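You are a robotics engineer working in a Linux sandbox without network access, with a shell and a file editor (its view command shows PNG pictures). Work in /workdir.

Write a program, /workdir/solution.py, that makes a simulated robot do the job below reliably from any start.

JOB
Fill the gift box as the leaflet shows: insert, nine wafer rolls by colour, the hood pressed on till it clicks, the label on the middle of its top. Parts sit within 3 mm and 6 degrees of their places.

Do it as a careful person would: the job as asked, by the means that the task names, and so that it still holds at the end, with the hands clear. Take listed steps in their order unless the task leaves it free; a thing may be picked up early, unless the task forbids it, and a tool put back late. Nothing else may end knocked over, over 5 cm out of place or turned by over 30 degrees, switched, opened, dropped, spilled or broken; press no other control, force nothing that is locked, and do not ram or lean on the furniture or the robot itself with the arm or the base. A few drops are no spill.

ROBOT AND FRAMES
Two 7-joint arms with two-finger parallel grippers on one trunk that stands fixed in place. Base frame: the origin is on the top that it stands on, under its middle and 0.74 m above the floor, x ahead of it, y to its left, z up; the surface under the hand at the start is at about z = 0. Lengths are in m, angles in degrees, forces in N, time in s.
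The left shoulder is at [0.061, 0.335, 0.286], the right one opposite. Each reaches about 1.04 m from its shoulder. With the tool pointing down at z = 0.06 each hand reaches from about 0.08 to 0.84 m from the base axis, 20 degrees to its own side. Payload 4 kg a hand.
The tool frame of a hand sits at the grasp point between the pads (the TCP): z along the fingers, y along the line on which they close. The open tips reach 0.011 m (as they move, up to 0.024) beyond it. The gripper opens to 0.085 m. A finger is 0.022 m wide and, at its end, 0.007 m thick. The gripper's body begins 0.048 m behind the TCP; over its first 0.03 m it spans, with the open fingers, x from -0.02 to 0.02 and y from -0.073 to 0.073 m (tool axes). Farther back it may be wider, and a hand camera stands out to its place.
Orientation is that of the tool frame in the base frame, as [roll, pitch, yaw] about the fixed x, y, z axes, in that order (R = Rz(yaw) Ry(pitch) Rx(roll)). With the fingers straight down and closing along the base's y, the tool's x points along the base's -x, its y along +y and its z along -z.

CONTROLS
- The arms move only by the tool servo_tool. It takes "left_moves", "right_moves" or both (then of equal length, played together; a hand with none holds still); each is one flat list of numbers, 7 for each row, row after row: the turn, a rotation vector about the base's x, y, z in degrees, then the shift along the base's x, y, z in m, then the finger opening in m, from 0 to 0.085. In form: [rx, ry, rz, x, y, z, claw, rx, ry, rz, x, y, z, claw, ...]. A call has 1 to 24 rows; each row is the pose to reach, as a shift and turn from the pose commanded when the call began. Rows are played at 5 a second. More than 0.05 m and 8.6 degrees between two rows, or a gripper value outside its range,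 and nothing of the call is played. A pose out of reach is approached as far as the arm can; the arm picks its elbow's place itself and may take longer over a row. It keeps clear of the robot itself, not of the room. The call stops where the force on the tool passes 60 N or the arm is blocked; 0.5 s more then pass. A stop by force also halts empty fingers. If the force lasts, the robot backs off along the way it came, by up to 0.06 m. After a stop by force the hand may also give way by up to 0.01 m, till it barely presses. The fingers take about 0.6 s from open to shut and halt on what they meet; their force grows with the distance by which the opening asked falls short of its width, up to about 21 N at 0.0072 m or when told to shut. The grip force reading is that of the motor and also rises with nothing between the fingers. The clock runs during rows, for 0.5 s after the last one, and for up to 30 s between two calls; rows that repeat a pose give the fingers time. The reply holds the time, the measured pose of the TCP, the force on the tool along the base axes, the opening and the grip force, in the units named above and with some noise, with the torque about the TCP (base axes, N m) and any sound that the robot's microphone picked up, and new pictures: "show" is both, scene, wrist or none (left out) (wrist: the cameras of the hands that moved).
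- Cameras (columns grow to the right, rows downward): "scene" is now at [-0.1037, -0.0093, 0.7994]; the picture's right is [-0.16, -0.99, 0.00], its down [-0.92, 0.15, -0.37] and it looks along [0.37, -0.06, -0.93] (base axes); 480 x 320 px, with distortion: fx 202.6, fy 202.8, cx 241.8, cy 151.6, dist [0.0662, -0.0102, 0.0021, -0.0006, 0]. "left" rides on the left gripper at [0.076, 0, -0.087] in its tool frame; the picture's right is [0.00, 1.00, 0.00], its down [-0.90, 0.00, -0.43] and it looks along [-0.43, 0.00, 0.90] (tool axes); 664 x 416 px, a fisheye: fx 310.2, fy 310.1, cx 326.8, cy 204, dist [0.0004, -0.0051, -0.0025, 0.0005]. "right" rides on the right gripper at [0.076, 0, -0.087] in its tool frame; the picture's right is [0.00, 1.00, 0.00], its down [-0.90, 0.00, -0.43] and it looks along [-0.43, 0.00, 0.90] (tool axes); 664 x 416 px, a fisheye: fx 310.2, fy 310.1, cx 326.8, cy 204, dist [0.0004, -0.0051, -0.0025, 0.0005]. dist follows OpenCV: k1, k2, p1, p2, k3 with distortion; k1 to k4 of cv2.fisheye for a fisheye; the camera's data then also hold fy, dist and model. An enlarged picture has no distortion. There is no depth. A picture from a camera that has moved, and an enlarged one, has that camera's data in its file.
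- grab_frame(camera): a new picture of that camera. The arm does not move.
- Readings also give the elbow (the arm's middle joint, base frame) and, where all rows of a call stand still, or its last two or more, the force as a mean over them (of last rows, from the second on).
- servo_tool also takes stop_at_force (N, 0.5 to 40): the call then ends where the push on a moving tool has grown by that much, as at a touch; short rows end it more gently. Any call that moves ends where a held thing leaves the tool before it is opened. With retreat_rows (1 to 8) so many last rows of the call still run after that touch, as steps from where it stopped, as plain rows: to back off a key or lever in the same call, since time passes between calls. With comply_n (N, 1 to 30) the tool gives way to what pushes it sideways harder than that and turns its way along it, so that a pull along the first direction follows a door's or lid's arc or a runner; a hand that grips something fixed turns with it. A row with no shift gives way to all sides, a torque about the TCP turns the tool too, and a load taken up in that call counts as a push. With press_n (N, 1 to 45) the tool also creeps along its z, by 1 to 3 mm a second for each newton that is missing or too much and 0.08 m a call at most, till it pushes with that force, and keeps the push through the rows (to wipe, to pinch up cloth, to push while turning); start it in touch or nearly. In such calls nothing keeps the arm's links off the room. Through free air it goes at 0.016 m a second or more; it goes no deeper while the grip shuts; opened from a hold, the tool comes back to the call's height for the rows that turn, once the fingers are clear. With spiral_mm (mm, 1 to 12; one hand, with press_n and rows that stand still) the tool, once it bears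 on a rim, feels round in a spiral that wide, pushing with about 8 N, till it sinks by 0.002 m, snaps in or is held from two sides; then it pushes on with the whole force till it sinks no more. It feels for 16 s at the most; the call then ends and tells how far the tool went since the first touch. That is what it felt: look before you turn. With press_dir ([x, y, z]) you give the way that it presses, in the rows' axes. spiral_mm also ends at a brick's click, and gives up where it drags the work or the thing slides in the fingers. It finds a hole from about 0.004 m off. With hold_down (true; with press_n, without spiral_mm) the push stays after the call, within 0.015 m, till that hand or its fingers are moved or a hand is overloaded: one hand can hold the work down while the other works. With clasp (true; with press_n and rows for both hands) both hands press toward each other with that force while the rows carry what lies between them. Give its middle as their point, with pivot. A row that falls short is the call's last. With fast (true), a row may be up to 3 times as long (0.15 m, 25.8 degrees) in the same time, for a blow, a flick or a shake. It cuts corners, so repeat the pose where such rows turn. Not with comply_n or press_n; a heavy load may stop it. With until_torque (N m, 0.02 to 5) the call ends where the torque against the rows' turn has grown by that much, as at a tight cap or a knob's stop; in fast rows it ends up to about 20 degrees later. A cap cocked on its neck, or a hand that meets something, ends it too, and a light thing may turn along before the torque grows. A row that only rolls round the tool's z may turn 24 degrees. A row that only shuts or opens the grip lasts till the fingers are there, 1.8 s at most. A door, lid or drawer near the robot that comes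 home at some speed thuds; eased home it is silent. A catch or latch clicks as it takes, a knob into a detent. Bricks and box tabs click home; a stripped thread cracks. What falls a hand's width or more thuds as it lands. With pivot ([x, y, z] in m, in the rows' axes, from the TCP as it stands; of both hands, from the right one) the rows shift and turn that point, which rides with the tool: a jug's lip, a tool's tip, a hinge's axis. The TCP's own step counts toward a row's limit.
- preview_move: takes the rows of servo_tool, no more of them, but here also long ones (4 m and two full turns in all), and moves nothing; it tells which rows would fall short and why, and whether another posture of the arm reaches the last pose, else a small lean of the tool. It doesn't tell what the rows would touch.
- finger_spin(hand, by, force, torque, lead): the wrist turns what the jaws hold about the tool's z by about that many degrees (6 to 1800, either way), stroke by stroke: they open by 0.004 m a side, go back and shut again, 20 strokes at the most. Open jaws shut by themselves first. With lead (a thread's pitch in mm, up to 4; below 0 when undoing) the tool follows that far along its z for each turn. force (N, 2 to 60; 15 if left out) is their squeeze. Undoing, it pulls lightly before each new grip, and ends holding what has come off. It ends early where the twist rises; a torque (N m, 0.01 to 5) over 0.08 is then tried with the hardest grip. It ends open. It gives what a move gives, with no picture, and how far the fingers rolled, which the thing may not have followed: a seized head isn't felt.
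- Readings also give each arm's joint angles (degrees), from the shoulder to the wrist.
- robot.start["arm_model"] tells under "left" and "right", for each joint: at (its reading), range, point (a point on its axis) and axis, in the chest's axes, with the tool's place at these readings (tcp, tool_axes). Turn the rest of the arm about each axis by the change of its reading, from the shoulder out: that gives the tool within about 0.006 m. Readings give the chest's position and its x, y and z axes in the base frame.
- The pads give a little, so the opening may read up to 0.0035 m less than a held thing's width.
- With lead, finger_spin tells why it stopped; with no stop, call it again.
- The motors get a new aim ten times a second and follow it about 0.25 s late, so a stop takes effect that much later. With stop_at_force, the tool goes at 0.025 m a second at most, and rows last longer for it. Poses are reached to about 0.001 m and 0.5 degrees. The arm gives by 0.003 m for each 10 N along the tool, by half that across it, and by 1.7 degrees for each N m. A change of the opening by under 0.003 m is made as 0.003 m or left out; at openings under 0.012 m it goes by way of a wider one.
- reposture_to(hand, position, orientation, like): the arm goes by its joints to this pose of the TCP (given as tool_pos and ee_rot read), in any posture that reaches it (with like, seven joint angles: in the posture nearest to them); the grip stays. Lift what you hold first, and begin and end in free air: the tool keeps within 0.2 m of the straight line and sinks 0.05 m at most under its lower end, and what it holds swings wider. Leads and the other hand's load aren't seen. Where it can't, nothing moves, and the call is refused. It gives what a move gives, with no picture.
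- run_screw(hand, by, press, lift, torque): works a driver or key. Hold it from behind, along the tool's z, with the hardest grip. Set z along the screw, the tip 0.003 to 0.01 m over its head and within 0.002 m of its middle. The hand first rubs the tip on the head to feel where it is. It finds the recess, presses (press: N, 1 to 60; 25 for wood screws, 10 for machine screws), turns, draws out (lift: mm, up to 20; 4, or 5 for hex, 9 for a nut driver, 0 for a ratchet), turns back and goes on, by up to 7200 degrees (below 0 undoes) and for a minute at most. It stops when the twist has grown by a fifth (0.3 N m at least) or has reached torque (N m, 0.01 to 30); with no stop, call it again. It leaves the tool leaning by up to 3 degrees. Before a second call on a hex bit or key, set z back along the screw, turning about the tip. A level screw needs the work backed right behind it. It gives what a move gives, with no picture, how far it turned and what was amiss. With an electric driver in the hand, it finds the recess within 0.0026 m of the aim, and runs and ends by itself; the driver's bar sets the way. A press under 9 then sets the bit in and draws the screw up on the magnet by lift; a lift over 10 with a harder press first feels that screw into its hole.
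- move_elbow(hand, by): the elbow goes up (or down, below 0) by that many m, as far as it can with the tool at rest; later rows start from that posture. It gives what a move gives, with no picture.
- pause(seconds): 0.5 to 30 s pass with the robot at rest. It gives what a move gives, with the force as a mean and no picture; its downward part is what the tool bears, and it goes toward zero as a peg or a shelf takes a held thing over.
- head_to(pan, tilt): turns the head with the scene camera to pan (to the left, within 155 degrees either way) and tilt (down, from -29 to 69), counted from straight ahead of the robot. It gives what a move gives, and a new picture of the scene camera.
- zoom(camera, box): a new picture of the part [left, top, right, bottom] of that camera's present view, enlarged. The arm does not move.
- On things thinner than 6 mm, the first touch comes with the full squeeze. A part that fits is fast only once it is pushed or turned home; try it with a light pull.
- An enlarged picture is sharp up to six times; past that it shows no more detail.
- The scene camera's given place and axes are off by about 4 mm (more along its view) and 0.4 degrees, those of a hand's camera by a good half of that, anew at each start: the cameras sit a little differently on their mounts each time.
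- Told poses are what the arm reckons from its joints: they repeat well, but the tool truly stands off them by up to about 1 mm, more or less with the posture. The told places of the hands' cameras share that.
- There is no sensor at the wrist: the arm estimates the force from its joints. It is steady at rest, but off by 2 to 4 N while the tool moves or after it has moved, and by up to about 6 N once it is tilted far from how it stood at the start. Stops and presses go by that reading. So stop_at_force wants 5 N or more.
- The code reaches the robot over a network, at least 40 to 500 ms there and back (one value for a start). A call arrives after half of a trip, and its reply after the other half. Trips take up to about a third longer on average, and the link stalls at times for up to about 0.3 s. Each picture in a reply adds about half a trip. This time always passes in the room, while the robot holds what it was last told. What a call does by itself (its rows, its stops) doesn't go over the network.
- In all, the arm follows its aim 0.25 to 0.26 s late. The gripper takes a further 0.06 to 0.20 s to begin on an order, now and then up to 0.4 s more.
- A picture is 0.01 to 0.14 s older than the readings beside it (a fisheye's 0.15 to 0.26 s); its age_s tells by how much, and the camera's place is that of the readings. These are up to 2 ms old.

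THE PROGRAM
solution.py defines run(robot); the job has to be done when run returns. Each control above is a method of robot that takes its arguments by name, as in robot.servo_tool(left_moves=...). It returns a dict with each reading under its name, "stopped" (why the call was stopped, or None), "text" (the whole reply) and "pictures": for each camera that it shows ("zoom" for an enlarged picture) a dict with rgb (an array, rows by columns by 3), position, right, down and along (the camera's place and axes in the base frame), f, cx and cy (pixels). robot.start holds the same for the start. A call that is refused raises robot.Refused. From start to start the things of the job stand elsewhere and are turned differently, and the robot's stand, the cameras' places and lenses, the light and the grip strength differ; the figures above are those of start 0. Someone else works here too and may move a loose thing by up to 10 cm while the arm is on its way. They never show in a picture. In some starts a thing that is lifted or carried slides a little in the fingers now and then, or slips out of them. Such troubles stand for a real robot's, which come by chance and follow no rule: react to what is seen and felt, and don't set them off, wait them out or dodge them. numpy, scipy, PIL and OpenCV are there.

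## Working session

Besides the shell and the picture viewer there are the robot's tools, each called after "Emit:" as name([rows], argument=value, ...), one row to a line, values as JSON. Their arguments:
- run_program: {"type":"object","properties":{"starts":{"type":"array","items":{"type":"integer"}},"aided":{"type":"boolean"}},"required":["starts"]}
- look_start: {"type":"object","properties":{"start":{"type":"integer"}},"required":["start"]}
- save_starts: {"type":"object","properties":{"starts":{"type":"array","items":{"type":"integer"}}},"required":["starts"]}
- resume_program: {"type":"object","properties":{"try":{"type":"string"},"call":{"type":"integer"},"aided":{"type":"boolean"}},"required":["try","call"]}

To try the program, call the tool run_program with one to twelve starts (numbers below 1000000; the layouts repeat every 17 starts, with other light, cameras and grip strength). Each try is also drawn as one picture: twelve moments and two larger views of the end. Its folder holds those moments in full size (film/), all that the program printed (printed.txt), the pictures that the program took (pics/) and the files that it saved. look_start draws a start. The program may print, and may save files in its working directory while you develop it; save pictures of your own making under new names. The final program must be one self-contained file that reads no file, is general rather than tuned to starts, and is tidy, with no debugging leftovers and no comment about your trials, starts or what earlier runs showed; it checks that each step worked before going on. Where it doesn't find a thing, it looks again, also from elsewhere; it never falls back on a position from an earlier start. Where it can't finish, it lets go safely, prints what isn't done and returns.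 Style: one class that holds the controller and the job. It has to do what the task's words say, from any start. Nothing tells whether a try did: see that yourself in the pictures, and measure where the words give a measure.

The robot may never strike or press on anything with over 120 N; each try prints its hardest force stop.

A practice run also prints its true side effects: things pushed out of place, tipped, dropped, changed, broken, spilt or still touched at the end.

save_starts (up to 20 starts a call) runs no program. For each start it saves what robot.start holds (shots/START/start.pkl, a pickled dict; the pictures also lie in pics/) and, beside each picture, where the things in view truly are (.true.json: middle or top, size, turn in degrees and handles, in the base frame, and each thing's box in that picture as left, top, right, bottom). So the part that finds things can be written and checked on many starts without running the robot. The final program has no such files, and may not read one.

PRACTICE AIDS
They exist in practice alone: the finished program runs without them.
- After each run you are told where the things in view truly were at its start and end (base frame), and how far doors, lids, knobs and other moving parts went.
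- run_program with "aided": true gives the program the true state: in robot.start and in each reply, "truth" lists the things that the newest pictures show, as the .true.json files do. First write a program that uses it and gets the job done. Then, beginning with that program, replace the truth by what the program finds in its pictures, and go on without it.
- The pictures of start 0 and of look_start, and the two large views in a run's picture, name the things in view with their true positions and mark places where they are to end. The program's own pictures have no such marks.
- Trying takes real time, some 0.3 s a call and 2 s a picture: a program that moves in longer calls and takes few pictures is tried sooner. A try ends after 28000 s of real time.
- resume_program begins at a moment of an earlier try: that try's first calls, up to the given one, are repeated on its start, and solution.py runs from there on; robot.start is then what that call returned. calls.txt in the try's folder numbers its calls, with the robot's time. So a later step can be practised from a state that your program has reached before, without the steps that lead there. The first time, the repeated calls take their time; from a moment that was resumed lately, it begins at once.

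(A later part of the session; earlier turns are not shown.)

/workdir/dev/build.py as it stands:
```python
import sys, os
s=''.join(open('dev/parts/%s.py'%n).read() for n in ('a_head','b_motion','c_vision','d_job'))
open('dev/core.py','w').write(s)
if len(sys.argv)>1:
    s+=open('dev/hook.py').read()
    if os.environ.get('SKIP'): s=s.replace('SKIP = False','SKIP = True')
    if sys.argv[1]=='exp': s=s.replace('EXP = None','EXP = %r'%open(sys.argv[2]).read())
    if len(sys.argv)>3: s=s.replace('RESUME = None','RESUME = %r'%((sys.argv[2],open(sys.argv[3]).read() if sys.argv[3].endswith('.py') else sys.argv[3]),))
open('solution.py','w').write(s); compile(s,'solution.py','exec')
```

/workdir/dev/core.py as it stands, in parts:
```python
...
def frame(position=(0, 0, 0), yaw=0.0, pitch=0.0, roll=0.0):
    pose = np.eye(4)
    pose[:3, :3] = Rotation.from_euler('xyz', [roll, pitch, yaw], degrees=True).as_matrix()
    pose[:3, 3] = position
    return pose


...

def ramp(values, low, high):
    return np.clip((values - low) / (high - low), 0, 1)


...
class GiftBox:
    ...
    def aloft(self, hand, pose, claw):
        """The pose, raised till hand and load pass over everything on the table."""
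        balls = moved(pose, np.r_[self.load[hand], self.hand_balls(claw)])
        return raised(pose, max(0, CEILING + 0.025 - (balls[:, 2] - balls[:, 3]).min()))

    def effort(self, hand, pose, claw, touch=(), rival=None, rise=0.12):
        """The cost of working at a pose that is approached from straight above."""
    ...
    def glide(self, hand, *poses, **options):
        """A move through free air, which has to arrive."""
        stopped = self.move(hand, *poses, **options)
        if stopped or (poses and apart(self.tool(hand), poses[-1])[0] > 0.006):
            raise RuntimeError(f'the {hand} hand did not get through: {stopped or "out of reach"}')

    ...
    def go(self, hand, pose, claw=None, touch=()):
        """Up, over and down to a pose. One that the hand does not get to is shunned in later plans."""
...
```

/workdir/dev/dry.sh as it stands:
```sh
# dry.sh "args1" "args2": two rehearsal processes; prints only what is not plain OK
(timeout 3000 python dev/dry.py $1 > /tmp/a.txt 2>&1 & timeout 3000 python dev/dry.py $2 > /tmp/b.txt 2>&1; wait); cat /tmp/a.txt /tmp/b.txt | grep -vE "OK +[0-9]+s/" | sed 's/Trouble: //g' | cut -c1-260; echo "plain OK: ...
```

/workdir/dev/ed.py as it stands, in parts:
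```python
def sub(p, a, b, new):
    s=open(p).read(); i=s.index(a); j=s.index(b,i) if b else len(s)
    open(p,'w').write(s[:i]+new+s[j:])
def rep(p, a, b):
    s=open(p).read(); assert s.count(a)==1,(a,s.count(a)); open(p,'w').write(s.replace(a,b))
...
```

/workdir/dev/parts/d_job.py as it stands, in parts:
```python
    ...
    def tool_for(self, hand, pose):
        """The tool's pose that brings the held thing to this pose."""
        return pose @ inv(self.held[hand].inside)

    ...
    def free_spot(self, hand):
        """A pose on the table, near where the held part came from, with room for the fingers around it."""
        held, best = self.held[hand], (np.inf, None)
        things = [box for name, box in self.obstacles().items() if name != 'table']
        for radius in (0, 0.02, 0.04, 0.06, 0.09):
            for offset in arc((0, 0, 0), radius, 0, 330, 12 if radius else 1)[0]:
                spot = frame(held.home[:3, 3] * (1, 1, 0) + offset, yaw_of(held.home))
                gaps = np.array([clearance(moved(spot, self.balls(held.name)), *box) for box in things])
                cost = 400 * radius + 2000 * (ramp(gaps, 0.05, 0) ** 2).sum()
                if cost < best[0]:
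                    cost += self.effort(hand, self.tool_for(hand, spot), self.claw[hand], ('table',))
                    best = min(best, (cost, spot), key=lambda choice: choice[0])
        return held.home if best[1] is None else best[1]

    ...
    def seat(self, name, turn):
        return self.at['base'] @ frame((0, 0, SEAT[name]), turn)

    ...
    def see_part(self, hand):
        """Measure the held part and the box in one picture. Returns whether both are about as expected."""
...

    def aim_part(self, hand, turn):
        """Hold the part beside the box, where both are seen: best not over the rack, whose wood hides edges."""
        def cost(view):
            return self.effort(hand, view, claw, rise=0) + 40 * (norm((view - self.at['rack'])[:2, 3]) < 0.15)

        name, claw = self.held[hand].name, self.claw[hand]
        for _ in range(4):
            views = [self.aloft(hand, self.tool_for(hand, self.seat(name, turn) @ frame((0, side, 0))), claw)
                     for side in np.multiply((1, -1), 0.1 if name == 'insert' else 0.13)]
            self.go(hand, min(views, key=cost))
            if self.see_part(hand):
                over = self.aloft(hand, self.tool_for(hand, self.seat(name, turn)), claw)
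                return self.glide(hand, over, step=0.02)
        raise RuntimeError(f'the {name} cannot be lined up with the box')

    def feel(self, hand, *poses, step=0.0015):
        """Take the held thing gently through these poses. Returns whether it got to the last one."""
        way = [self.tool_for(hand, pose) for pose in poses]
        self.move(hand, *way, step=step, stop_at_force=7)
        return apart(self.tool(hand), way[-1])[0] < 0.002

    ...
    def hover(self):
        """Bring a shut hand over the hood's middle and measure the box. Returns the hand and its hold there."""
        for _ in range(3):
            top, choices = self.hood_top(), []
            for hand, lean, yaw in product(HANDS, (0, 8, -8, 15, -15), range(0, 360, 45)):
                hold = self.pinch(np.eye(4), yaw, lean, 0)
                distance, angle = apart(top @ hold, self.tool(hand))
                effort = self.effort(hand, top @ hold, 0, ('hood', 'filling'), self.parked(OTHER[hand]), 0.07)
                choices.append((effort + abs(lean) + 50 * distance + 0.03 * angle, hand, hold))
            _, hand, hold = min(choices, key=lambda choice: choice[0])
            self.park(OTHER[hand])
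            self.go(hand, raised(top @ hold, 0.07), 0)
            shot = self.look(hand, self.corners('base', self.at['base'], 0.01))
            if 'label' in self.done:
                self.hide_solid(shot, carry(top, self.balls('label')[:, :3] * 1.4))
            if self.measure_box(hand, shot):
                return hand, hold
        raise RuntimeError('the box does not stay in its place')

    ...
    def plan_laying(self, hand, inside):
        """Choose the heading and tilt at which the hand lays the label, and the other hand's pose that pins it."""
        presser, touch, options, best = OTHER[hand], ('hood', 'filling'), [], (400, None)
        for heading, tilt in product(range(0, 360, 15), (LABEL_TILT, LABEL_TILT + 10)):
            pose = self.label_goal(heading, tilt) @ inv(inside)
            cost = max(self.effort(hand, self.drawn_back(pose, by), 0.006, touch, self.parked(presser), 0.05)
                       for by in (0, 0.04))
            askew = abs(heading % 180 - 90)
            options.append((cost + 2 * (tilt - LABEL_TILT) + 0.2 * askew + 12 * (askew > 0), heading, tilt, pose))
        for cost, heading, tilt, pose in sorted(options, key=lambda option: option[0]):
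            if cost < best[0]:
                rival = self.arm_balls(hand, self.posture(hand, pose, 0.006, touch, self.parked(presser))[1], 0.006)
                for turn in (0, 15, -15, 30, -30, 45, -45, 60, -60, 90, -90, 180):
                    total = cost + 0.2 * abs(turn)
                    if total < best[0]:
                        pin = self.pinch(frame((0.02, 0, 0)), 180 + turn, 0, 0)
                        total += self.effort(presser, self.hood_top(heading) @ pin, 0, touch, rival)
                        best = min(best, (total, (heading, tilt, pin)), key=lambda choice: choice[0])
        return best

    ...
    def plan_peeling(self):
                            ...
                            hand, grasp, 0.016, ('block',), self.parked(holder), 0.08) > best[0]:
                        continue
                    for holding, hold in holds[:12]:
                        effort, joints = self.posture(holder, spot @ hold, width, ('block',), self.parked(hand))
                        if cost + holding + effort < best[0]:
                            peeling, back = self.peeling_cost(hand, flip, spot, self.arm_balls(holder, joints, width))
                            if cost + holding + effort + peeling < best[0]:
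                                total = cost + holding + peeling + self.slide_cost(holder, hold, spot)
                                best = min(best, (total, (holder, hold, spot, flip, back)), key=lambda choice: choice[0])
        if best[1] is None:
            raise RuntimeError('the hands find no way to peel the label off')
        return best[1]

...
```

```bash
cd /workdir && cat > /tmp/e2.py <<'EOF'
exec(open('dev/ed.py').read())
sub(J, "    def aim_part(self, hand, turn):", "    def feel(self", '''    def aim_part(self, hand, turn):
        """Hold the part beside the box, where both are seen: best not over the rack, whose wood hides edges."""
        def view(side, askew):
            beside = self.seat(name, turn) @ frame((0, side * (0.1 if name == 'insert' else 0.13), 0), askew)
            pose = self.aloft(hand, self.tool_for(hand, beside), claw)
            over_rack = norm((pose - self.at['rack'])[:2, 3]) < 0.15
            return self.effort(hand, pose, claw, rise=0) + 40 * over_rack + 3 * abs(askew), pose

        name, claw = self.held[hand].name, self.claw[hand]
        for _ in range(4):
            self.go(hand, cheapest(view(*choice) for choice in product((1, -1), (0, 15, -15, 30, -30)))[1])
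            if self.see_part(hand):
                over = self.aloft(hand, self.tool_for(hand, self.seat(name, turn)), claw)
                return self.glide(hand, over, step=0.02)
        raise RuntimeError(f'the {name} cannot be lined up with the box')

''')
rep(H, "def ramp(values", '''def cheapest(choices):
    """The choice, of (cost, ...) tuples, that costs least."""
    return min(choices, key=lambda choice: choice[0])


def ramp(values''')
rep(J, "best = min(best, (cost, spot), key=lambda choice: choice[0])", "best = cheapest((best, (cost, spot)))")
rep(J, "_, hand, hold = min(choices, key=lambda choice: choice[0])", "_, hand, hold = cheapest(choices)")
rep(J, "best = min(best, (total, (heading, tilt, pin)), key=lambda choice: choice[0])", "best = cheapest((best, (total, (heading, tilt, pin))))")
rep(J, "best = min(best, (total, (holder, hold, spot, flip, back)), key=lambda choice: choice[0])", "best = cheapest((best, (total, (holder, hold, spot, flip, back))))")
EOF
cat dev/ed.py; python /tmp/e2.py && python dev/build.py dev && sed -n '/def aim_part/,/def lower_part/p' dev/parts/d_job.py && bash dev/dry.sh "0 3" "13 7" 2>&1 | tail
```

```text
def sub(p, a, b, new):
    s=open(p).read(); i=s.index(a); j=s.index(b,i) if b else len(s)
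    open(p,'w').write(s[:i]+new+s[j:])
def rep(p, a, b):
    s=open(p).read(); assert s.count(a)==1,(a,s.count(a)); open(p,'w').write(s.replace(a,b))
V='dev/parts/c_vision.py'; J='dev/parts/d_job.py'; M='dev/parts/b_motion.py'; H='dev/parts/a_head.py'; K='dev/hook.py'
    def aim_part(self, hand, turn):
        """Hold the part beside the box, where both are seen: best not over the rack, whose wood hides edges."""
        def view(side, askew):
            beside = self.seat(name, turn) @ frame((0, side * (0.1 if name == 'insert' else 0.13), 0), askew)
            pose = self.aloft(hand, self.tool_for(hand, beside), claw)
            over_rack = norm((pose - self.at['rack'])[:2, 3]) < 0.15
            return self.effort(hand, pose, claw, rise=0) + 40 * over_rack + 3 * abs(askew), pose

        name, claw = self.held[hand].name, self.claw[hand]
        for _ in range(4):
            self.go(hand, cheapest(view(*choice) for choice in product((1, -1), (0, 15, -15, 30, -30)))[1])
            if self.see_part(hand):
                over = self.aloft(hand, self.tool_for(hand, self.seat(name, turn)), claw)
                return self.glide(hand, over, step=0.02)
        raise RuntimeError(f'the {name} cannot be lined up with the box')

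    def feel(self, hand, *poses, step=0.0015):
        """Take the held thing gently through these poses. Returns whether it got to the last one."""
        way = [self.tool_for(hand, pose) for pose in poses]
        self.move(hand, *way, step=step, stop_at_force=7)
        return apart(self.tool(hand), way[-1])[0] < 0.002

    def lower_part(self, hand, turn):
plain OK: 4 of 4
```

Emit:
run_program(starts=[37,48,49,50,51,52,53,54,55,56,57,58], aided=true)

```text
start 37: the program ran to its end; ended at 868 s after 431 calls; force stops 0; side effects: none; picture: runs/051_start37/film.png
truly, at the start (base frame, m): gift box base middle [0.212, -0.076, 0.01], turned -91.0 degrees; holed insert middle [0.136, 0.199, 0.015], turned -96.0 degrees; pink wafer roll middle [0.165, -0.218, 0.048], turned -90.0 degrees; pink wafer roll middle [0.165, -0.27, 0.048], turned -90.0 degrees; pink wafer roll middle [0.165, -0.322, 0.048], turned -90.0 degrees; pink wafer roll middle [0.215, -0.218, 0.048], turned -90.0 degrees; chocolate wafer roll middle [0.215, -0.27, 0.048], turned -90.0 degrees; chocolate wafer roll middle [0.215, -0.322, 0.048], turned -90.0 degrees; green wafer roll middle [0.265, -0.218, 0.048], turned -90.0 degrees; green wafer roll middle [0.265, -0.27, 0.048], turned -90.0 degrees; green wafer roll middle [0.265, -0.322, 0.048], turned -90.0 degrees; gift label middle [0.298, 0.011, 0.046], turned -74.0 degrees; clear hood middle [0.263, 0.188, 0.043], turned -85.0 degrees; leaflet middle [0.521, -0.157, 0.133], turned -85.0 degrees; label block middle [0.323, 0.018, 0.023], turned -74.0 degrees; roll rack middle [0.215, -0.27, 0.015], turned -90.0 degrees
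truly, at the end (base frame, m): gift box base middle [0.213, -0.073, 0.01], turned -91.0 degrees; holed insert middle [0.214, -0.073, 0.019], turned 89.0 degrees; pink wafer roll middle [0.224, -0.137, 0.047], turned 179.0 degrees; pink wafer roll middle [0.202, -0.089, 0.047], turned -121.0 degrees; pink wafer roll middle [0.203, -0.057, 0.047], turned -91.0 degrees; pink wafer roll middle [0.227, -0.01, 0.047], turned -121.0 degrees; chocolate wafer roll middle [0.226, -0.105, 0.047], turned -107.0 degrees; chocolate wafer roll middle [0.227, -0.041, 0.047], turned -91.0 degrees; green wafer roll middle [0.226, -0.074, 0.047], turned -61.0 degrees; green wafer roll middle [0.201, -0.121, 0.047], turned -77.0 degrees; green wafer roll middle [0.203, -0.025, 0.047], turned -61.0 degrees; gift label middle [0.213, -0.073, 0.096], turned 121.0 degrees; clear hood middle [0.213, -0.073, 0.053], turned -91.0 degrees; tea towel middle [0.174, 0.52, 0.023], its own corners [[0.236, 0.621, 0.034], [0.122, 0.603, 0.001], [0.167, 0.472, 0.058], [0.27, 0.456, 0.005]], 26% lying open; roll rack middle [0.215, -0.27, 0.015], turned -90.0 degrees; leaflet middle [0.531, -0.158, 0.133], turned -87.0 degrees
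Trouble: the insert is not where it was.
The gift box is filled, shut and labelled.

start 48: the program ran to its end; ended at 798 s after 394 calls; force stops 0; side effects: none; picture: runs/051_start48/film.png
truly, at the start (base frame, m): gift box base middle [0.32, 0.041, 0.01], turned -10.0 degrees; holed insert middle [0.243, 0.205, 0.015], turned -96.0 degrees; pink wafer roll middle [0.261, -0.17, 0.048], turned -89.0 degrees; pink wafer roll middle [0.262, -0.222, 0.048], turned -89.0 degrees; pink wafer roll middle [0.262, -0.274, 0.048], turned -89.0 degrees; pink wafer roll middle [0.311, -0.169, 0.048], turned -89.0 degrees; chocolate wafer roll middle [0.312, -0.221, 0.048], turned -89.0 degrees; chocolate wafer roll middle [0.312, -0.273, 0.048], turned -89.0 degrees; green wafer roll middle [0.361, -0.169, 0.048], turned -89.0 degrees; green wafer roll middle [0.362, -0.221, 0.048], turned -89.0 degrees; green wafer roll middle [0.362, -0.273, 0.048], turned -89.0 degrees; gift label middle [0.433, 0.047, 0.046], turned -91.0 degrees; clear hood middle [0.356, 0.249, 0.043], turned -93.0 degrees; label block middle [0.459, 0.046, 0.023], turned -91.0 degrees; roll rack middle [0.312, -0.221, 0.015], turned -89.0 degrees; leaflet middle [0.608, -0.006, 0.133], turned -91.0 degrees
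truly, at the end (base frame, m): gift box base middle [0.321, 0.043, 0.01], turned -9.0 degrees; holed insert middle [0.32, 0.043, 0.019], turned 170.0 degrees; pink wafer roll middle [0.302, 0.034, 0.047], turned -69.0 degrees; pink wafer roll middle [0.26, 0.066, 0.047], turned -55.0 degrees; pink wafer roll middle [0.385, 0.045, 0.047], turned -25.0 degrees; pink wafer roll middle [0.334, 0.029, 0.047], turned -69.0 degrees; chocolate wafer roll middle [0.292, 0.062, 0.047], turned -56.0 degrees; chocolate wafer roll middle [0.355, 0.05, 0.047], turned -56.0 degrees; green wafer roll middle [0.365, 0.023, 0.047], turned -70.0 degrees; green wafer roll middle [0.323, 0.056, 0.047], turned -55.0 degrees; green wafer roll middle [0.271, 0.04, 0.047], turned -39.0 degrees; gift label middle [0.32, 0.043, 0.096], turned 172.0 degrees; clear hood middle [0.321, 0.043, 0.053], turned -10.0 degrees; tea towel middle [0.274, 0.57, 0.023], its own corners [[0.336, 0.671, 0.034], [0.222, 0.653, 0.001], [0.267, 0.522, 0.058], [0.37, 0.506, 0.005]], 26% lying open; roll rack middle [0.312, -0.221, 0.015], turned -89.0 degrees
The gift box is filled, shut and labelled.

start 49: the program ran to its end; ended at 820 s after 395 calls; force stops 0; side effects: none; picture: runs/051_start49/film.png
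truly, at the start (base frame, m): gift box base middle [0.237, 0.052, 0.01], turned 152.0 degrees; holed insert middle [0.188, 0.314, 0.015], turned 65.0 degrees; pink wafer roll middle [0.215, -0.118, 0.048], turned -90.0 degrees; pink wafer roll middle [0.215, -0.17, 0.048], turned -90.0 degrees; pink wafer roll middle [0.215, -0.222, 0.048], turned -90.0 degrees; pink wafer roll middle [0.265, -0.118, 0.048], turned -90.0 degrees; chocolate wafer roll middle [0.265, -0.17, 0.048], turned -90.0 degrees; chocolate wafer roll middle [0.265, -0.222, 0.048], turned -90.0 degrees; green wafer roll middle [0.315, -0.118, 0.048], turned -90.0 degrees; green wafer roll middle [0.315, -0.17, 0.048], turned -90.0 degrees; green wafer roll middle [0.315, -0.222, 0.048], turned -90.0 degrees; gift label middle [0.375, 0.086, 0.046], turned -91.0 degrees; clear hood middle [0.331, 0.282, 0.043], turned -93.0 degrees; label block middle [0.401, 0.086, 0.023], turned -91.0 degrees; leaflet middle [0.572, -0.021, 0.133], turned -86.0 degrees; roll rack middle [0.265, -0.17, 0.015], turned -90.0 degrees
truly, at the end (base frame, m): gift box base middle [0.244, 0.051, 0.01], turned 151.0 degrees; holed insert middle [0.243, 0.052, 0.019], turned -28.0 degrees; pink wafer roll middle [0.235, 0.07, 0.047], turned -73.0 degrees; pink wafer roll middle [0.181, 0.071, 0.047], turned -44.0 degrees; pink wafer roll middle [0.295, 0.01, 0.047], turned 62.0 degrees; pink wafer roll middle [0.263, 0.055, 0.047], turned -74.0 degrees; chocolate wafer roll middle [0.211, 0.057, 0.047], turned -58.0 degrees; chocolate wafer roll middle [0.266, 0.026, 0.047], turned -58.0 degrees; green wafer roll middle [0.207, 0.085, 0.047], turned -58.0 degrees; green wafer roll middle [0.292, 0.039, 0.047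], turned -58.0 degrees; green wafer roll middle [0.238, 0.042, 0.047], turned -44.0 degrees; gift label middle [0.243, 0.051, 0.096], turned 157.0 degrees; clear hood middle [0.244, 0.051, 0.053], turned -29.0 degrees; tea towel middle [0.224, 0.619, 0.023], its own corners [[0.287, 0.721, 0.034], [0.172, 0.703, 0.001], [0.217, 0.572, 0.058], [0.321, 0.556, 0.005]], 26% lying open; roll rack middle [0.265, -0.17, 0.015], turned -90.0 degrees
The gift box is filled, shut and labelled.

start 50: the program ran to its end; ended at 830 s after 404 calls; force stops 0; side effects: none; picture: runs/051_start50/film.png
truly, at the start (base frame, m): gift box base middle [0.287, -0.141, 0.01], turned -175.0 degrees; holed insert middle [0.267, 0.055, 0.015], turned 150.0 degrees; pink wafer roll middle [0.265, -0.268, 0.048], turned -90.0 degrees; pink wafer roll middle [0.265, -0.32, 0.048], turned -90.0 degrees; pink wafer roll middle [0.265, -0.372, 0.048], turned -90.0 degrees; pink wafer roll middle [0.315, -0.268, 0.048], turned -90.0 degrees; chocolate wafer roll middle [0.315, -0.32, 0.048], turned -90.0 degrees; chocolate wafer roll middle [0.315, -0.372, 0.048], turned -90.0 degrees; green wafer roll middle [0.365, -0.268, 0.048], turned -90.0 degrees; green wafer roll middle [0.365, -0.32, 0.048], turned -90.0 degrees; green wafer roll middle [0.365, -0.372, 0.048], turned -90.0 degrees; gift label middle [0.405, 0.02, 0.046], turned -123.0 degrees; clear hood middle [0.362, 0.189, 0.043], turned 171.0 degrees; leaflet middle [0.643, -0.189, 0.133], turned -90.0 degrees; label block middle [0.427, 0.006, 0.023], turned -123.0 degrees; roll rack middle [0.315, -0.32, 0.015], turned -90.0 degrees
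truly, at the end (base frame, m): gift box base middle [0.289, -0.141, 0.01], turned -175.0 degrees; holed insert middle [0.288, -0.14, 0.019], turned -175.0 degrees; pink wafer roll middle [0.224, -0.134, 0.047], turned -25.0 degrees; pink wafer roll middle [0.274, -0.154, 0.047], turned -40.0 degrees; pink wafer roll middle [0.306, -0.151, 0.047], turned -25.0 degrees; pink wafer roll middle [0.352, -0.123, 0.047], turned -70.0 degrees; chocolate wafer roll middle [0.319, -0.125, 0.047], turned -55.0 degrees; chocolate wafer roll middle [0.256, -0.13, 0.047], turned -41.0 degrees; green wafer roll middle [0.338, -0.148, 0.047], turned -70.0 degrees; green wafer roll middle [0.288, -0.128, 0.047], turned -55.0 degrees; green wafer roll middle [0.242, -0.158, 0.047], turned -40.0 degrees; gift label middle [0.288, -0.141, 0.096], turned 170.0 degrees; clear hood middle [0.289, -0.141, 0.053], turned -175.0 degrees; tea towel middle [0.274, 0.47, 0.023], its own corners [[0.336, 0.571, 0.034], [0.222, 0.553, 0.001], [0.267, 0.422, 0.058], [0.37, 0.406, 0.005]], 26% lying open; roll rack middle [0.315, -0.32, 0.015], turned -90.0 degrees; leaflet middle [0.643, -0.189, 0.133], turned -90.0 degrees
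The gift box is filled, shut and labelled.

start 51: the program ran to its end; ended at 826 s after 397 calls; force stops 0; side effects: none; picture: runs/051_start51/film.png
truly, at the start (base frame, m): gift box base middle [0.246, -0.003, 0.01], turned 116.0 degrees; holed insert middle [0.193, 0.294, 0.015], turned -115.0 degrees; pink wafer roll middle [0.215, -0.168, 0.048], turned -90.0 degrees; pink wafer roll middle [0.215, -0.22, 0.048], turned -90.0 degrees; pink wafer roll middle [0.215, -0.272, 0.048], turned -90.0 degrees; pink wafer roll middle [0.265, -0.168, 0.048], turned -90.0 degrees; chocolate wafer roll middle [0.265, -0.22, 0.048], turned -90.0 degrees; chocolate wafer roll middle [0.265, -0.272, 0.048], turned -90.0 degrees; green wafer roll middle [0.315, -0.168, 0.048], turned -90.0 degrees; green wafer roll middle [0.315, -0.22, 0.048], turned -90.0 degrees; green wafer roll middle [0.315, -0.272, 0.048], turned -90.0 degrees; gift label middle [0.385, 0.103, 0.046], turned -104.0 degrees; clear hood middle [0.309, 0.214, 0.043], turned -93.0 degrees; leaflet middle [0.58, -0.001, 0.133], turned -88.0 degrees; roll rack middle [0.265, -0.22, 0.015], turned -90.0 degrees; label block middle [0.41, 0.097, 0.023], turned -104.0 degrees
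truly, at the end (base frame, m): gift box base middle [0.246, -0.001, 0.01], turned 116.0 degrees; holed insert middle [0.245, -0.002, 0.019], turned -64.0 degrees; pink wafer roll middle [0.264, -0.01, 0.047], turned -110.0 degrees; pink wafer roll middle [0.25, 0.019, 0.047], turned -94.0 degrees; pink wafer roll middle [0.205, 0.051, 0.047], turned 86.0 degrees; pink wafer roll middle [0.263, -0.064, 0.047], turned -79.0 degrees; chocolate wafer roll middle [0.248, -0.035, 0.047], turned -64.0 degrees; chocolate wafer roll middle [0.221, 0.022, 0.047], turned -49.0 degrees; green wafer roll middle [0.234, -0.007, 0.047], turned -64.0 degrees; green wafer roll middle [0.234, 0.048, 0.047], turned -50.0 degrees; green wafer roll middle [0.277, -0.039, 0.047], turned -50.0 degrees; gift label middle [0.246, -0.003, 0.096], turned 128.0 degrees; clear hood middle [0.246, -0.001, 0.053], turned 116.0 degrees; tea towel middle [0.224, 0.57, 0.023], its own corners [[0.286, 0.671, 0.034], [0.172, 0.653, 0.001], [0.217, 0.522, 0.058], [0.32, 0.506, 0.005]], 26% lying open; roll rack middle [0.265, -0.22, 0.015], turned -90.0 degrees
The gift box is filled, shut and labelled.

start 52: the program ran to its end; ended at 720 s after 400 calls; force stops 0; side effects: none; picture: runs/051_start52/film.png
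truly, at the start (base frame, m): gift box base middle [0.293, -0.139, 0.01], turned 40.0 degrees; holed insert middle [0.23, 0.103, 0.015], turned -94.0 degrees; pink wafer roll middle [0.265, -0.268, 0.048], turned -90.0 degrees; pink wafer roll middle [0.265, -0.32, 0.048], turned -90.0 degrees; pink wafer roll middle [0.265, -0.372, 0.048], turned -90.0 degrees; pink wafer roll middle [0.315, -0.268, 0.048], turned -90.0 degrees; chocolate wafer roll middle [0.315, -0.32, 0.048], turned -90.0 degrees; chocolate wafer roll middle [0.315, -0.372, 0.048], turned -90.0 degrees; green wafer roll middle [0.365, -0.268, 0.048], turned -90.0 degrees; green wafer roll middle [0.365, -0.32, 0.048], turned -90.0 degrees; green wafer roll middle [0.365, -0.372, 0.048], turned -90.0 degrees; gift label middle [0.42, -0.031, 0.046], turned -89.0 degrees; clear hood middle [0.376, 0.118, 0.043], turned -70.0 degrees; leaflet middle [0.632, -0.025, 0.133], turned -90.0 degrees; label block middle [0.446, -0.031, 0.023], turned -89.0 degrees; roll rack middle [0.315, -0.32, 0.015], turned -90.0 degrees
truly, at the end (base frame, m): gift box base middle [0.291, -0.146, 0.01], turned 40.0 degrees; holed insert middle [0.291, -0.145, 0.019], turned -140.0 degrees; pink wafer roll middle [0.286, -0.164, 0.047], turned -155.0 degrees; pink wafer roll middle [0.331, -0.094, 0.047], turned 25.0 degrees; pink wafer roll middle [0.234, -0.177, 0.047], turned 41.0 degrees; pink wafer roll middle [0.31, -0.143, 0.047], turned -64.0 degrees; chocolate wafer roll middle [0.259, -0.156, 0.047], turned -50.0 degrees; chocolate wafer roll middle [0.308, -0.115, 0.047], turned -34.0 degrees; green wafer roll middle [0.335, -0.124, 0.047], turned -65.0 degrees; green wafer roll middle [0.283,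 -0.136, 0.047], turned -50.0 degrees; green wafer roll middle [0.262, -0.186, 0.047], turned -50.0 degrees; gift label middle [0.291, -0.145, 0.096], turned 39.0 degrees; clear hood middle [0.291, -0.146, 0.053], turned -140.0 degrees; tea towel middle [0.274, 0.469, 0.023], its own corners [[0.337, 0.571, 0.034], [0.222, 0.553, 0.001], [0.267, 0.422, 0.058], [0.371, 0.406, 0.005]], 26% lying open; roll rack middle [0.315, -0.32, 0.015], turned -90.0 degrees
The gift box is filled, shut and labelled.

start 53: the program ran to its end; ended at 786 s after 409 calls; force stops 0; side effects: none; picture: runs/051_start53/film.png
truly, at the start (base frame, m): gift box base middle [0.245, 0.01, 0.01], turned -46.0 degrees; holed insert middle [0.216, 0.294, 0.015], turned -84.0 degrees; pink wafer roll middle [0.215, -0.168, 0.048], turned -90.0 degrees; pink wafer roll middle [0.215, -0.22, 0.048], turned -90.0 degrees; pink wafer roll middle [0.215, -0.272, 0.048], turned -90.0 degrees; pink wafer roll middle [0.265, -0.168, 0.048], turned -90.0 degrees; chocolate wafer roll middle [0.265, -0.22, 0.048], turned -90.0 degrees; chocolate wafer roll middle [0.265, -0.272, 0.048], turned -90.0 degrees; green wafer roll middle [0.315, -0.168, 0.048], turned -90.0 degrees; green wafer roll middle [0.315, -0.22, 0.048], turned -90.0 degrees; green wafer roll middle [0.315, -0.272, 0.048], turned -90.0 degrees; gift label middle [0.362, 0.056, 0.046], turned -67.0 degrees; clear hood middle [0.298, 0.275, 0.043], turned -93.0 degrees; leaflet middle [0.59, -0.071, 0.133], turned -90.0 degrees; label block middle [0.386, 0.066, 0.023], turned -67.0 degrees; roll rack middle [0.265, -0.22, 0.015], turned -90.0 degrees
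truly, at the end (base frame, m): gift box base middle [0.246, 0.012, 0.01], turned -45.0 degrees; holed insert middle [0.246, 0.012, 0.019], turned 134.0 degrees; pink wafer roll middle [0.3, -0.025, 0.047], turned -90.0 degrees; pink wafer roll middle [0.226, 0.015, 0.047], turned 89.0 degrees; pink wafer roll middle [0.249, -0.009, 0.047], turned 105.0 degrees; pink wafer roll middle [0.21, 0.066, 0.047], turned -60.0 degrees; chocolate wafer roll middle [0.278, -0.001, 0.047], turned -60.0 degrees; chocolate wafer roll middle [0.233, 0.045, 0.047], turned -61.0 degrees; green wafer roll middle [0.256, 0.021, 0.047], turned -61.0 degrees; green wafer roll middle [0.204, 0.038, 0.047], turned -45.0 degrees; green wafer roll middle [0.273, -0.031, 0.047], turned -30.0 degrees; gift label middle [0.247, 0.012, 0.096], turned 135.0 degrees; clear hood middle [0.246, 0.012, 0.053], turned -45.0 degrees; tea towel middle [0.224, 0.57, 0.023], its own corners [[0.286, 0.671, 0.034], [0.172, 0.653, 0.001], [0.217, 0.522, 0.058], [0.32, 0.506, 0.005]], 26% lying open; roll rack middle [0.265, -0.22, 0.015], turned -90.0 degrees
The gift box is filled, shut and labelled.

start 54: the program ran to its end; ended at 889 s after 434 calls; force stops 0; side effects: gift label is still touched; picture: runs/051_start54/film.png
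truly, at the start (base frame, m): gift box base middle [0.212, -0.076, 0.01], turned -91.0 degrees; holed insert middle [0.136, 0.199, 0.015], turned -96.0 degrees; pink wafer roll middle [0.165, -0.218, 0.048], turned -90.0 degrees; pink wafer roll middle [0.165, -0.27, 0.048], turned -90.0 degrees; pink wafer roll middle [0.165, -0.322, 0.048], turned -90.0 degrees; pink wafer roll middle [0.215, -0.218, 0.048], turned -90.0 degrees; chocolate wafer roll middle [0.215, -0.27, 0.048], turned -90.0 degrees; chocolate wafer roll middle [0.215, -0.322, 0.048], turned -90.0 degrees; green wafer roll middle [0.265, -0.218, 0.048], turned -90.0 degrees; green wafer roll middle [0.265, -0.27, 0.048], turned -90.0 degrees; green wafer roll middle [0.265, -0.322, 0.048], turned -90.0 degrees; gift label middle [0.298, 0.01, 0.046], turned -74.0 degrees; clear hood middle [0.263, 0.188, 0.043], turned -85.0 degrees; label block middle [0.323, 0.018, 0.023], turned -74.0 degrees; leaflet middle [0.521, -0.157, 0.133], turned -85.0 degrees; roll rack middle [0.215, -0.27, 0.015], turned -90.0 degrees
truly, at the end (base frame, m): gift box base middle [0.213, -0.078, 0.01], turned -91.0 degrees; holed insert middle [0.213, -0.079, 0.019], turned 89.0 degrees; pink wafer roll middle [0.224, -0.143, 0.047], turned 179.0 degrees; pink wafer roll middle [0.202, -0.095, 0.047], turned -121.0 degrees; pink wafer roll middle [0.202, -0.063, 0.047], turned -91.0 degrees; pink wafer roll middle [0.225, -0.015, 0.047], turned -121.0 degrees; chocolate wafer roll middle [0.226, -0.111, 0.047], turned -105.0 degrees; chocolate wafer roll middle [0.226, -0.047, 0.047], turned -90.0 degrees; green wafer roll middle [0.226, -0.079, 0.047], turned -60.0 degrees; green wafer roll middle [0.2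, -0.127, 0.047], turned -75.0 degrees; green wafer roll middle [0.202, -0.032, 0.047], turned -61.0 degrees; gift label middle [0.271, 0.51, 0.312], turned 40.0 degrees; clear hood middle [0.213, -0.078, 0.053], turned -91.0 degrees; tea towel middle [0.174, 0.519, 0.023], its own corners [[0.237, 0.621, 0.034], [0.122, 0.603, 0.001], [0.167, 0.472, 0.058], [0.271, 0.456, 0.005]], 26% lying open; roll rack middle [0.215, -0.27, 0.015], turned -90.0 degrees; leaflet middle [0.521, -0.157, 0.133], turned -85.0 degrees
Trouble: the insert is not where it was.
Trouble: the insert is not where it was.
Trouble: the insert is not where it was.
Trouble: the insert is not where it was.
Trouble: the insert is not where it was.
Not done: label, pressing the label, label on the middle

start 55: the program ran to its end; ended at 869 s after 412 calls; force stops 0; side effects: none; picture: runs/051_start55/film.png
truly, at the start (base frame, m): gift box base middle [0.277, -0.093, 0.01], turned 157.0 degrees; holed insert middle [0.235, 0.137, 0.015], turned -52.0 degrees; pink wafer roll middle [0.265, -0.218, 0.048], turned -90.0 degrees; pink wafer roll middle [0.265, -0.27, 0.048], turned -90.0 degrees; pink wafer roll middle [0.265, -0.322, 0.048], turned -90.0 degrees; pink wafer roll middle [0.315, -0.218, 0.048], turned -90.0 degrees; chocolate wafer roll middle [0.315, -0.27, 0.048], turned -90.0 degrees; chocolate wafer roll middle [0.315, -0.322, 0.048], turned -90.0 degrees; green wafer roll middle [0.365, -0.218, 0.048], turned -90.0 degrees; green wafer roll middle [0.365, -0.27, 0.048], turned -90.0 degrees; green wafer roll middle [0.365, -0.322, 0.048], turned -90.0 degrees; gift label middle [0.41, 0.001, 0.046], turned -75.0 degrees; clear hood middle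 [0.353, 0.225, 0.043], turned 88.0 degrees; leaflet middle [0.62, -0.055, 0.133], turned -86.0 degrees; label block middle [0.435, 0.008, 0.023], turned -75.0 degrees; roll rack middle [0.315, -0.27, 0.015], turned -90.0 degrees
truly, at the end (base frame, m): gift box base middle [0.278, -0.092, 0.01], turned 158.0 degrees; holed insert middle [0.278, -0.092, 0.019], turned 158.0 degrees; pink wafer roll middle [0.225, -0.057, 0.047], turned -53.0 degrees; pink wafer roll middle [0.342, -0.106, 0.047], turned -37.0 degrees; pink wafer roll middle [0.259, -0.097, 0.047], turned -53.0 degrees; pink wafer roll middle [0.289, -0.11, 0.047], turned -68.0 degrees; chocolate wafer roll middle [0.254, -0.068, 0.047], turned -53.0 degrees; chocolate wafer roll middle [0.313, -0.092, 0.047], turned -53.0 degrees; green wafer roll middle [0.318, -0.122, 0.047], turned -67.0 degrees; green wafer roll middle [0.283, -0.081, 0.047], turned -53.0 degrees; green wafer roll middle [0.229, -0.085, 0.047], turned -52.0 degrees; gift label middle [0.278, -0.092, 0.096], turned 153.0 degrees; clear hood middle [0.278, -0.092, 0.053], turned 157.0 degrees; tea towel middle [0.274, 0.52, 0.023], its own corners [[0.336, 0.621, 0.034], [0.222, 0.603, 0.001], [0.267, 0.472, 0.058], [0.37, 0.456, 0.005]], 26% lying open; roll rack middle [0.315, -0.27, 0.015], turned -90.0 degrees
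Trouble: the insert is not where it was.
The gift box is filled, shut and labelled.

start 56: the program ran to its end; ended at 766 s after 398 calls; force stops 0; side effects: none; picture: runs/051_start56/film.png
truly, at the start (base frame, m): gift box base middle [0.265, 0.066, 0.01], turned -173.0 degrees; holed insert middle [0.194, 0.294, 0.015], turned -105.0 degrees; pink wafer roll middle [0.215, -0.068, 0.048], turned -90.0 degrees; pink wafer roll middle [0.215, -0.12, 0.048], turned -90.0 degrees; pink wafer roll middle [0.215, -0.172, 0.048], turned -90.0 degrees; pink wafer roll middle [0.265, -0.068, 0.048], turned -90.0 degrees; chocolate wafer roll middle [0.265, -0.12, 0.048], turned -90.0 degrees; chocolate wafer roll middle [0.265, -0.172, 0.048], turned -90.0 degrees; green wafer roll middle [0.315, -0.068, 0.048], turned -90.0 degrees; green wafer roll middle [0.315, -0.12, 0.048], turned -90.0 degrees; green wafer roll middle [0.315, -0.172, 0.048], turned -90.0 degrees; gift label middle [0.382, 0.156, 0.046], turned -95.0 degrees; clear hood middle [0.336, 0.305, 0.043], turned 132.0 degrees; leaflet middle [0.562, 0.037, 0.133], turned -92.0 degrees; label block middle [0.408, 0.153, 0.023], turned -95.0 degrees; roll rack middle [0.265, -0.12, 0.015], turned -90.0 degrees
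truly, at the end (base frame, m): gift box base middle [0.268, 0.067, 0.01], turned -173.0 degrees; holed insert middle [0.267, 0.066, 0.019], turned 7.0 degrees; pink wafer roll middle [0.251, 0.076, 0.047], turned -83.0 degrees; pink wafer roll middle [0.333, 0.063, 0.047], turned -83.0 degrees; pink wafer roll middle [0.205, 0.046, 0.047], turned -68.0 degrees; pink wafer roll middle [0.282, 0.08, 0.047], turned -84.0 degrees; chocolate wafer roll middle [0.237, 0.05, 0.047], turned -68.0 degrees; chocolate wafer roll middle [0.3, 0.057, 0.047], turned -68.0 degrees; green wafer roll middle [0.218, 0.073, 0.047], turned -68.0 degrees; green wafer roll middle [0.269, 0.054, 0.047], turned -69.0 degrees; green wafer roll middle [0.314, 0.085, 0.047], turned -68.0 degrees; gift label middle [0.268, 0.066, 0.096], turned 151.0 degrees; clear hood middle [0.268, 0.067, 0.053], turned -173.0 degrees; tea towel middle [0.224, 0.669, 0.023], its own corners [[0.287, 0.771, 0.034], [0.172, 0.753, 0.001], [0.217, 0.622, 0.058], [0.321, 0.606, 0.005]], 26% lying open; roll rack middle [0.265, -0.12, 0.015], turned -90.0 degrees
The gift box is filled, shut and labelled.

start 57: the program ran to its end; ended at 870 s after 414 calls; force stops 0; side effects: none; picture: runs/051_start57/film.png
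truly, at the start (base frame, m): gift box base middle [0.229, -0.049, 0.01], turned -75.0 degrees; holed insert middle [0.14, 0.191, 0.015], turned -68.0 degrees; pink wafer roll middle [0.16, -0.216, 0.048], turned -88.0 degrees; pink wafer roll middle [0.162, -0.268, 0.048], turned -88.0 degrees; pink wafer roll middle [0.163, -0.32, 0.048], turned -88.0 degrees; pink wafer roll middle [0.21, -0.215, 0.048], turned -88.0 degrees; chocolate wafer roll middle [0.212, -0.267, 0.048], turned -88.0 degrees; chocolate wafer roll middle [0.213, -0.319, 0.048], turned -88.0 degrees; green wafer roll middle [0.26, -0.213, 0.048], turned -88.0 degrees; green wafer roll middle [0.262, -0.265, 0.048], turned -88.0 degrees; green wafer roll middle [0.263, -0.317, 0.048], turned -88.0 degrees; gift label middle [0.331, 0.059, 0.046], turned -99.0 degrees; clear hood middle [0.279, 0.232, 0.043], turned -96.0 degrees; leaflet middle [0.528, -0.085, 0.133], turned -86.0 degrees; label block middle [0.357, 0.055, 0.023], turned -99.0 degrees; roll rack middle [0.212, -0.267, 0.015], turned -88.0 degrees
truly, at the end (base frame, m): gift box base middle [0.231, -0.05, 0.01], turned -75.0 degrees; holed insert middle [0.23, -0.049, 0.019], turned -74.0 degrees; pink wafer roll middle [0.246, -0.062, 0.047], turned -163.0 degrees; pink wafer roll middle [0.236, -0.115, 0.047], turned -103.0 degrees; pink wafer roll middle [0.202, 0.008, 0.047], turned -71.0 degrees; pink wafer roll middle [0.238, -0.031, 0.047], turned -102.0 degrees; chocolate wafer roll middle [0.21, -0.021, 0.047], turned 77.0 degrees; chocolate wafer roll middle [0.228, -0.084, 0.047], turned -72.0 degrees; green wafer roll middle [0.218, -0.054, 0.047], turned -61.0 degrees; green wafer roll middle [0.256,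 -0.092, 0.047], turned -72.0 degrees; green wafer roll middle [0.229, 0.0, 0.047], turned -42.0 degrees; gift label middle [0.23, -0.049, 0.096], turned 136.0 degrees; clear hood middle [0.231, -0.05, 0.053], turned -75.0 degrees; tea towel middle [0.174, 0.52, 0.023], its own corners [[0.236, 0.621, 0.034], [0.122, 0.603, 0.001], [0.167, 0.472, 0.058], [0.27, 0.456, 0.005]], 26% lying open; roll rack middle [0.212, -0.267, 0.015], turned -88.0 degrees; leaflet middle [0.528, -0.085, 0.133], turned -86.0 degrees
The gift box is filled, shut and labelled.

start 58: the program ran to its end; ended at 720 s after 394 calls; force stops 0; side effects: none; picture: runs/051_start58/film.png
truly, at the start (base frame, m): gift box base middle [0.215, -0.003, 0.01], turned -112.0 degrees; holed insert middle [0.171, 0.254, 0.015], turned 84.0 degrees; pink wafer roll middle [0.164, -0.209, 0.048], turned -90.0 degrees; pink wafer roll middle [0.164, -0.261, 0.048], turned -90.0 degrees; pink wafer roll middle [0.164, -0.313, 0.048], turned -90.0 degrees; pink wafer roll middle [0.214, -0.209, 0.048], turned -90.0 degrees; chocolate wafer roll middle [0.214, -0.261, 0.048], turned -90.0 degrees; chocolate wafer roll middle [0.214, -0.313, 0.048], turned -90.0 degrees; green wafer roll middle [0.264, -0.209, 0.048], turned -90.0 degrees; green wafer roll middle [0.264, -0.261, 0.048], turned -90.0 degrees; green wafer roll middle [0.264, -0.313, 0.048], turned -90.0 degrees; gift label middle [0.326, -0.01, 0.046], turned -94.0 degrees; clear hood middle [0.284, 0.233, 0.043], turned -102.0 degrees; leaflet middle [0.503, -0.075, 0.133], turned -90.0 degrees; label block middle [0.352, -0.012, 0.023], turned -94.0 degrees
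truly, at the end (base frame, m): gift box base middle [0.215, -0.006, 0.01], turned -112.0 degrees; holed insert middle [0.216, -0.006, 0.019], turned -112.0 degrees; pink wafer roll middle [0.22, -0.025, 0.047], turned -158.0 degrees; pink wafer roll middle [0.182, -0.061, 0.047], turned -142.0 degrees; pink wafer roll middle [0.23, 0.057, 0.047], turned -112.0 degrees; pink wafer roll middle [0.234, 0.004, 0.047], turned -142.0 degrees; chocolate wafer roll middle [0.218, 0.028, 0.047], turned 38.0 degrees; chocolate wafer roll middle [0.192, -0.031, 0.047], turned 68.0 degrees; green wafer roll middle [0.205, -0.001, 0.047], turned -52.0 degrees; green wafer roll middle [0.209, -0.055, 0.047], turned -112.0 degrees; green wafer roll middle [0.246, 0.034, 0.047], turned -82.0 degrees; gift label middle [0.214, -0.005, 0.096], turned 42.0 degrees; clear hood middle [0.215, -0.006, 0.053], turned -112.0 degrees; tea towel middle [0.174, 0.52, 0.023], its own corners [[0.236, 0.621, 0.034], [0.122, 0.603, 0.001], [0.167, 0.472, 0.058], [0.27, 0.456, 0.005]], 26% lying open; roll rack middle [0.214, -0.261, 0.015], turned -90.0 degrees; leaflet middle [0.503, -0.075, 0.133], turned -90.0 degrees
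The gift box is filled, shut and labelled.
```

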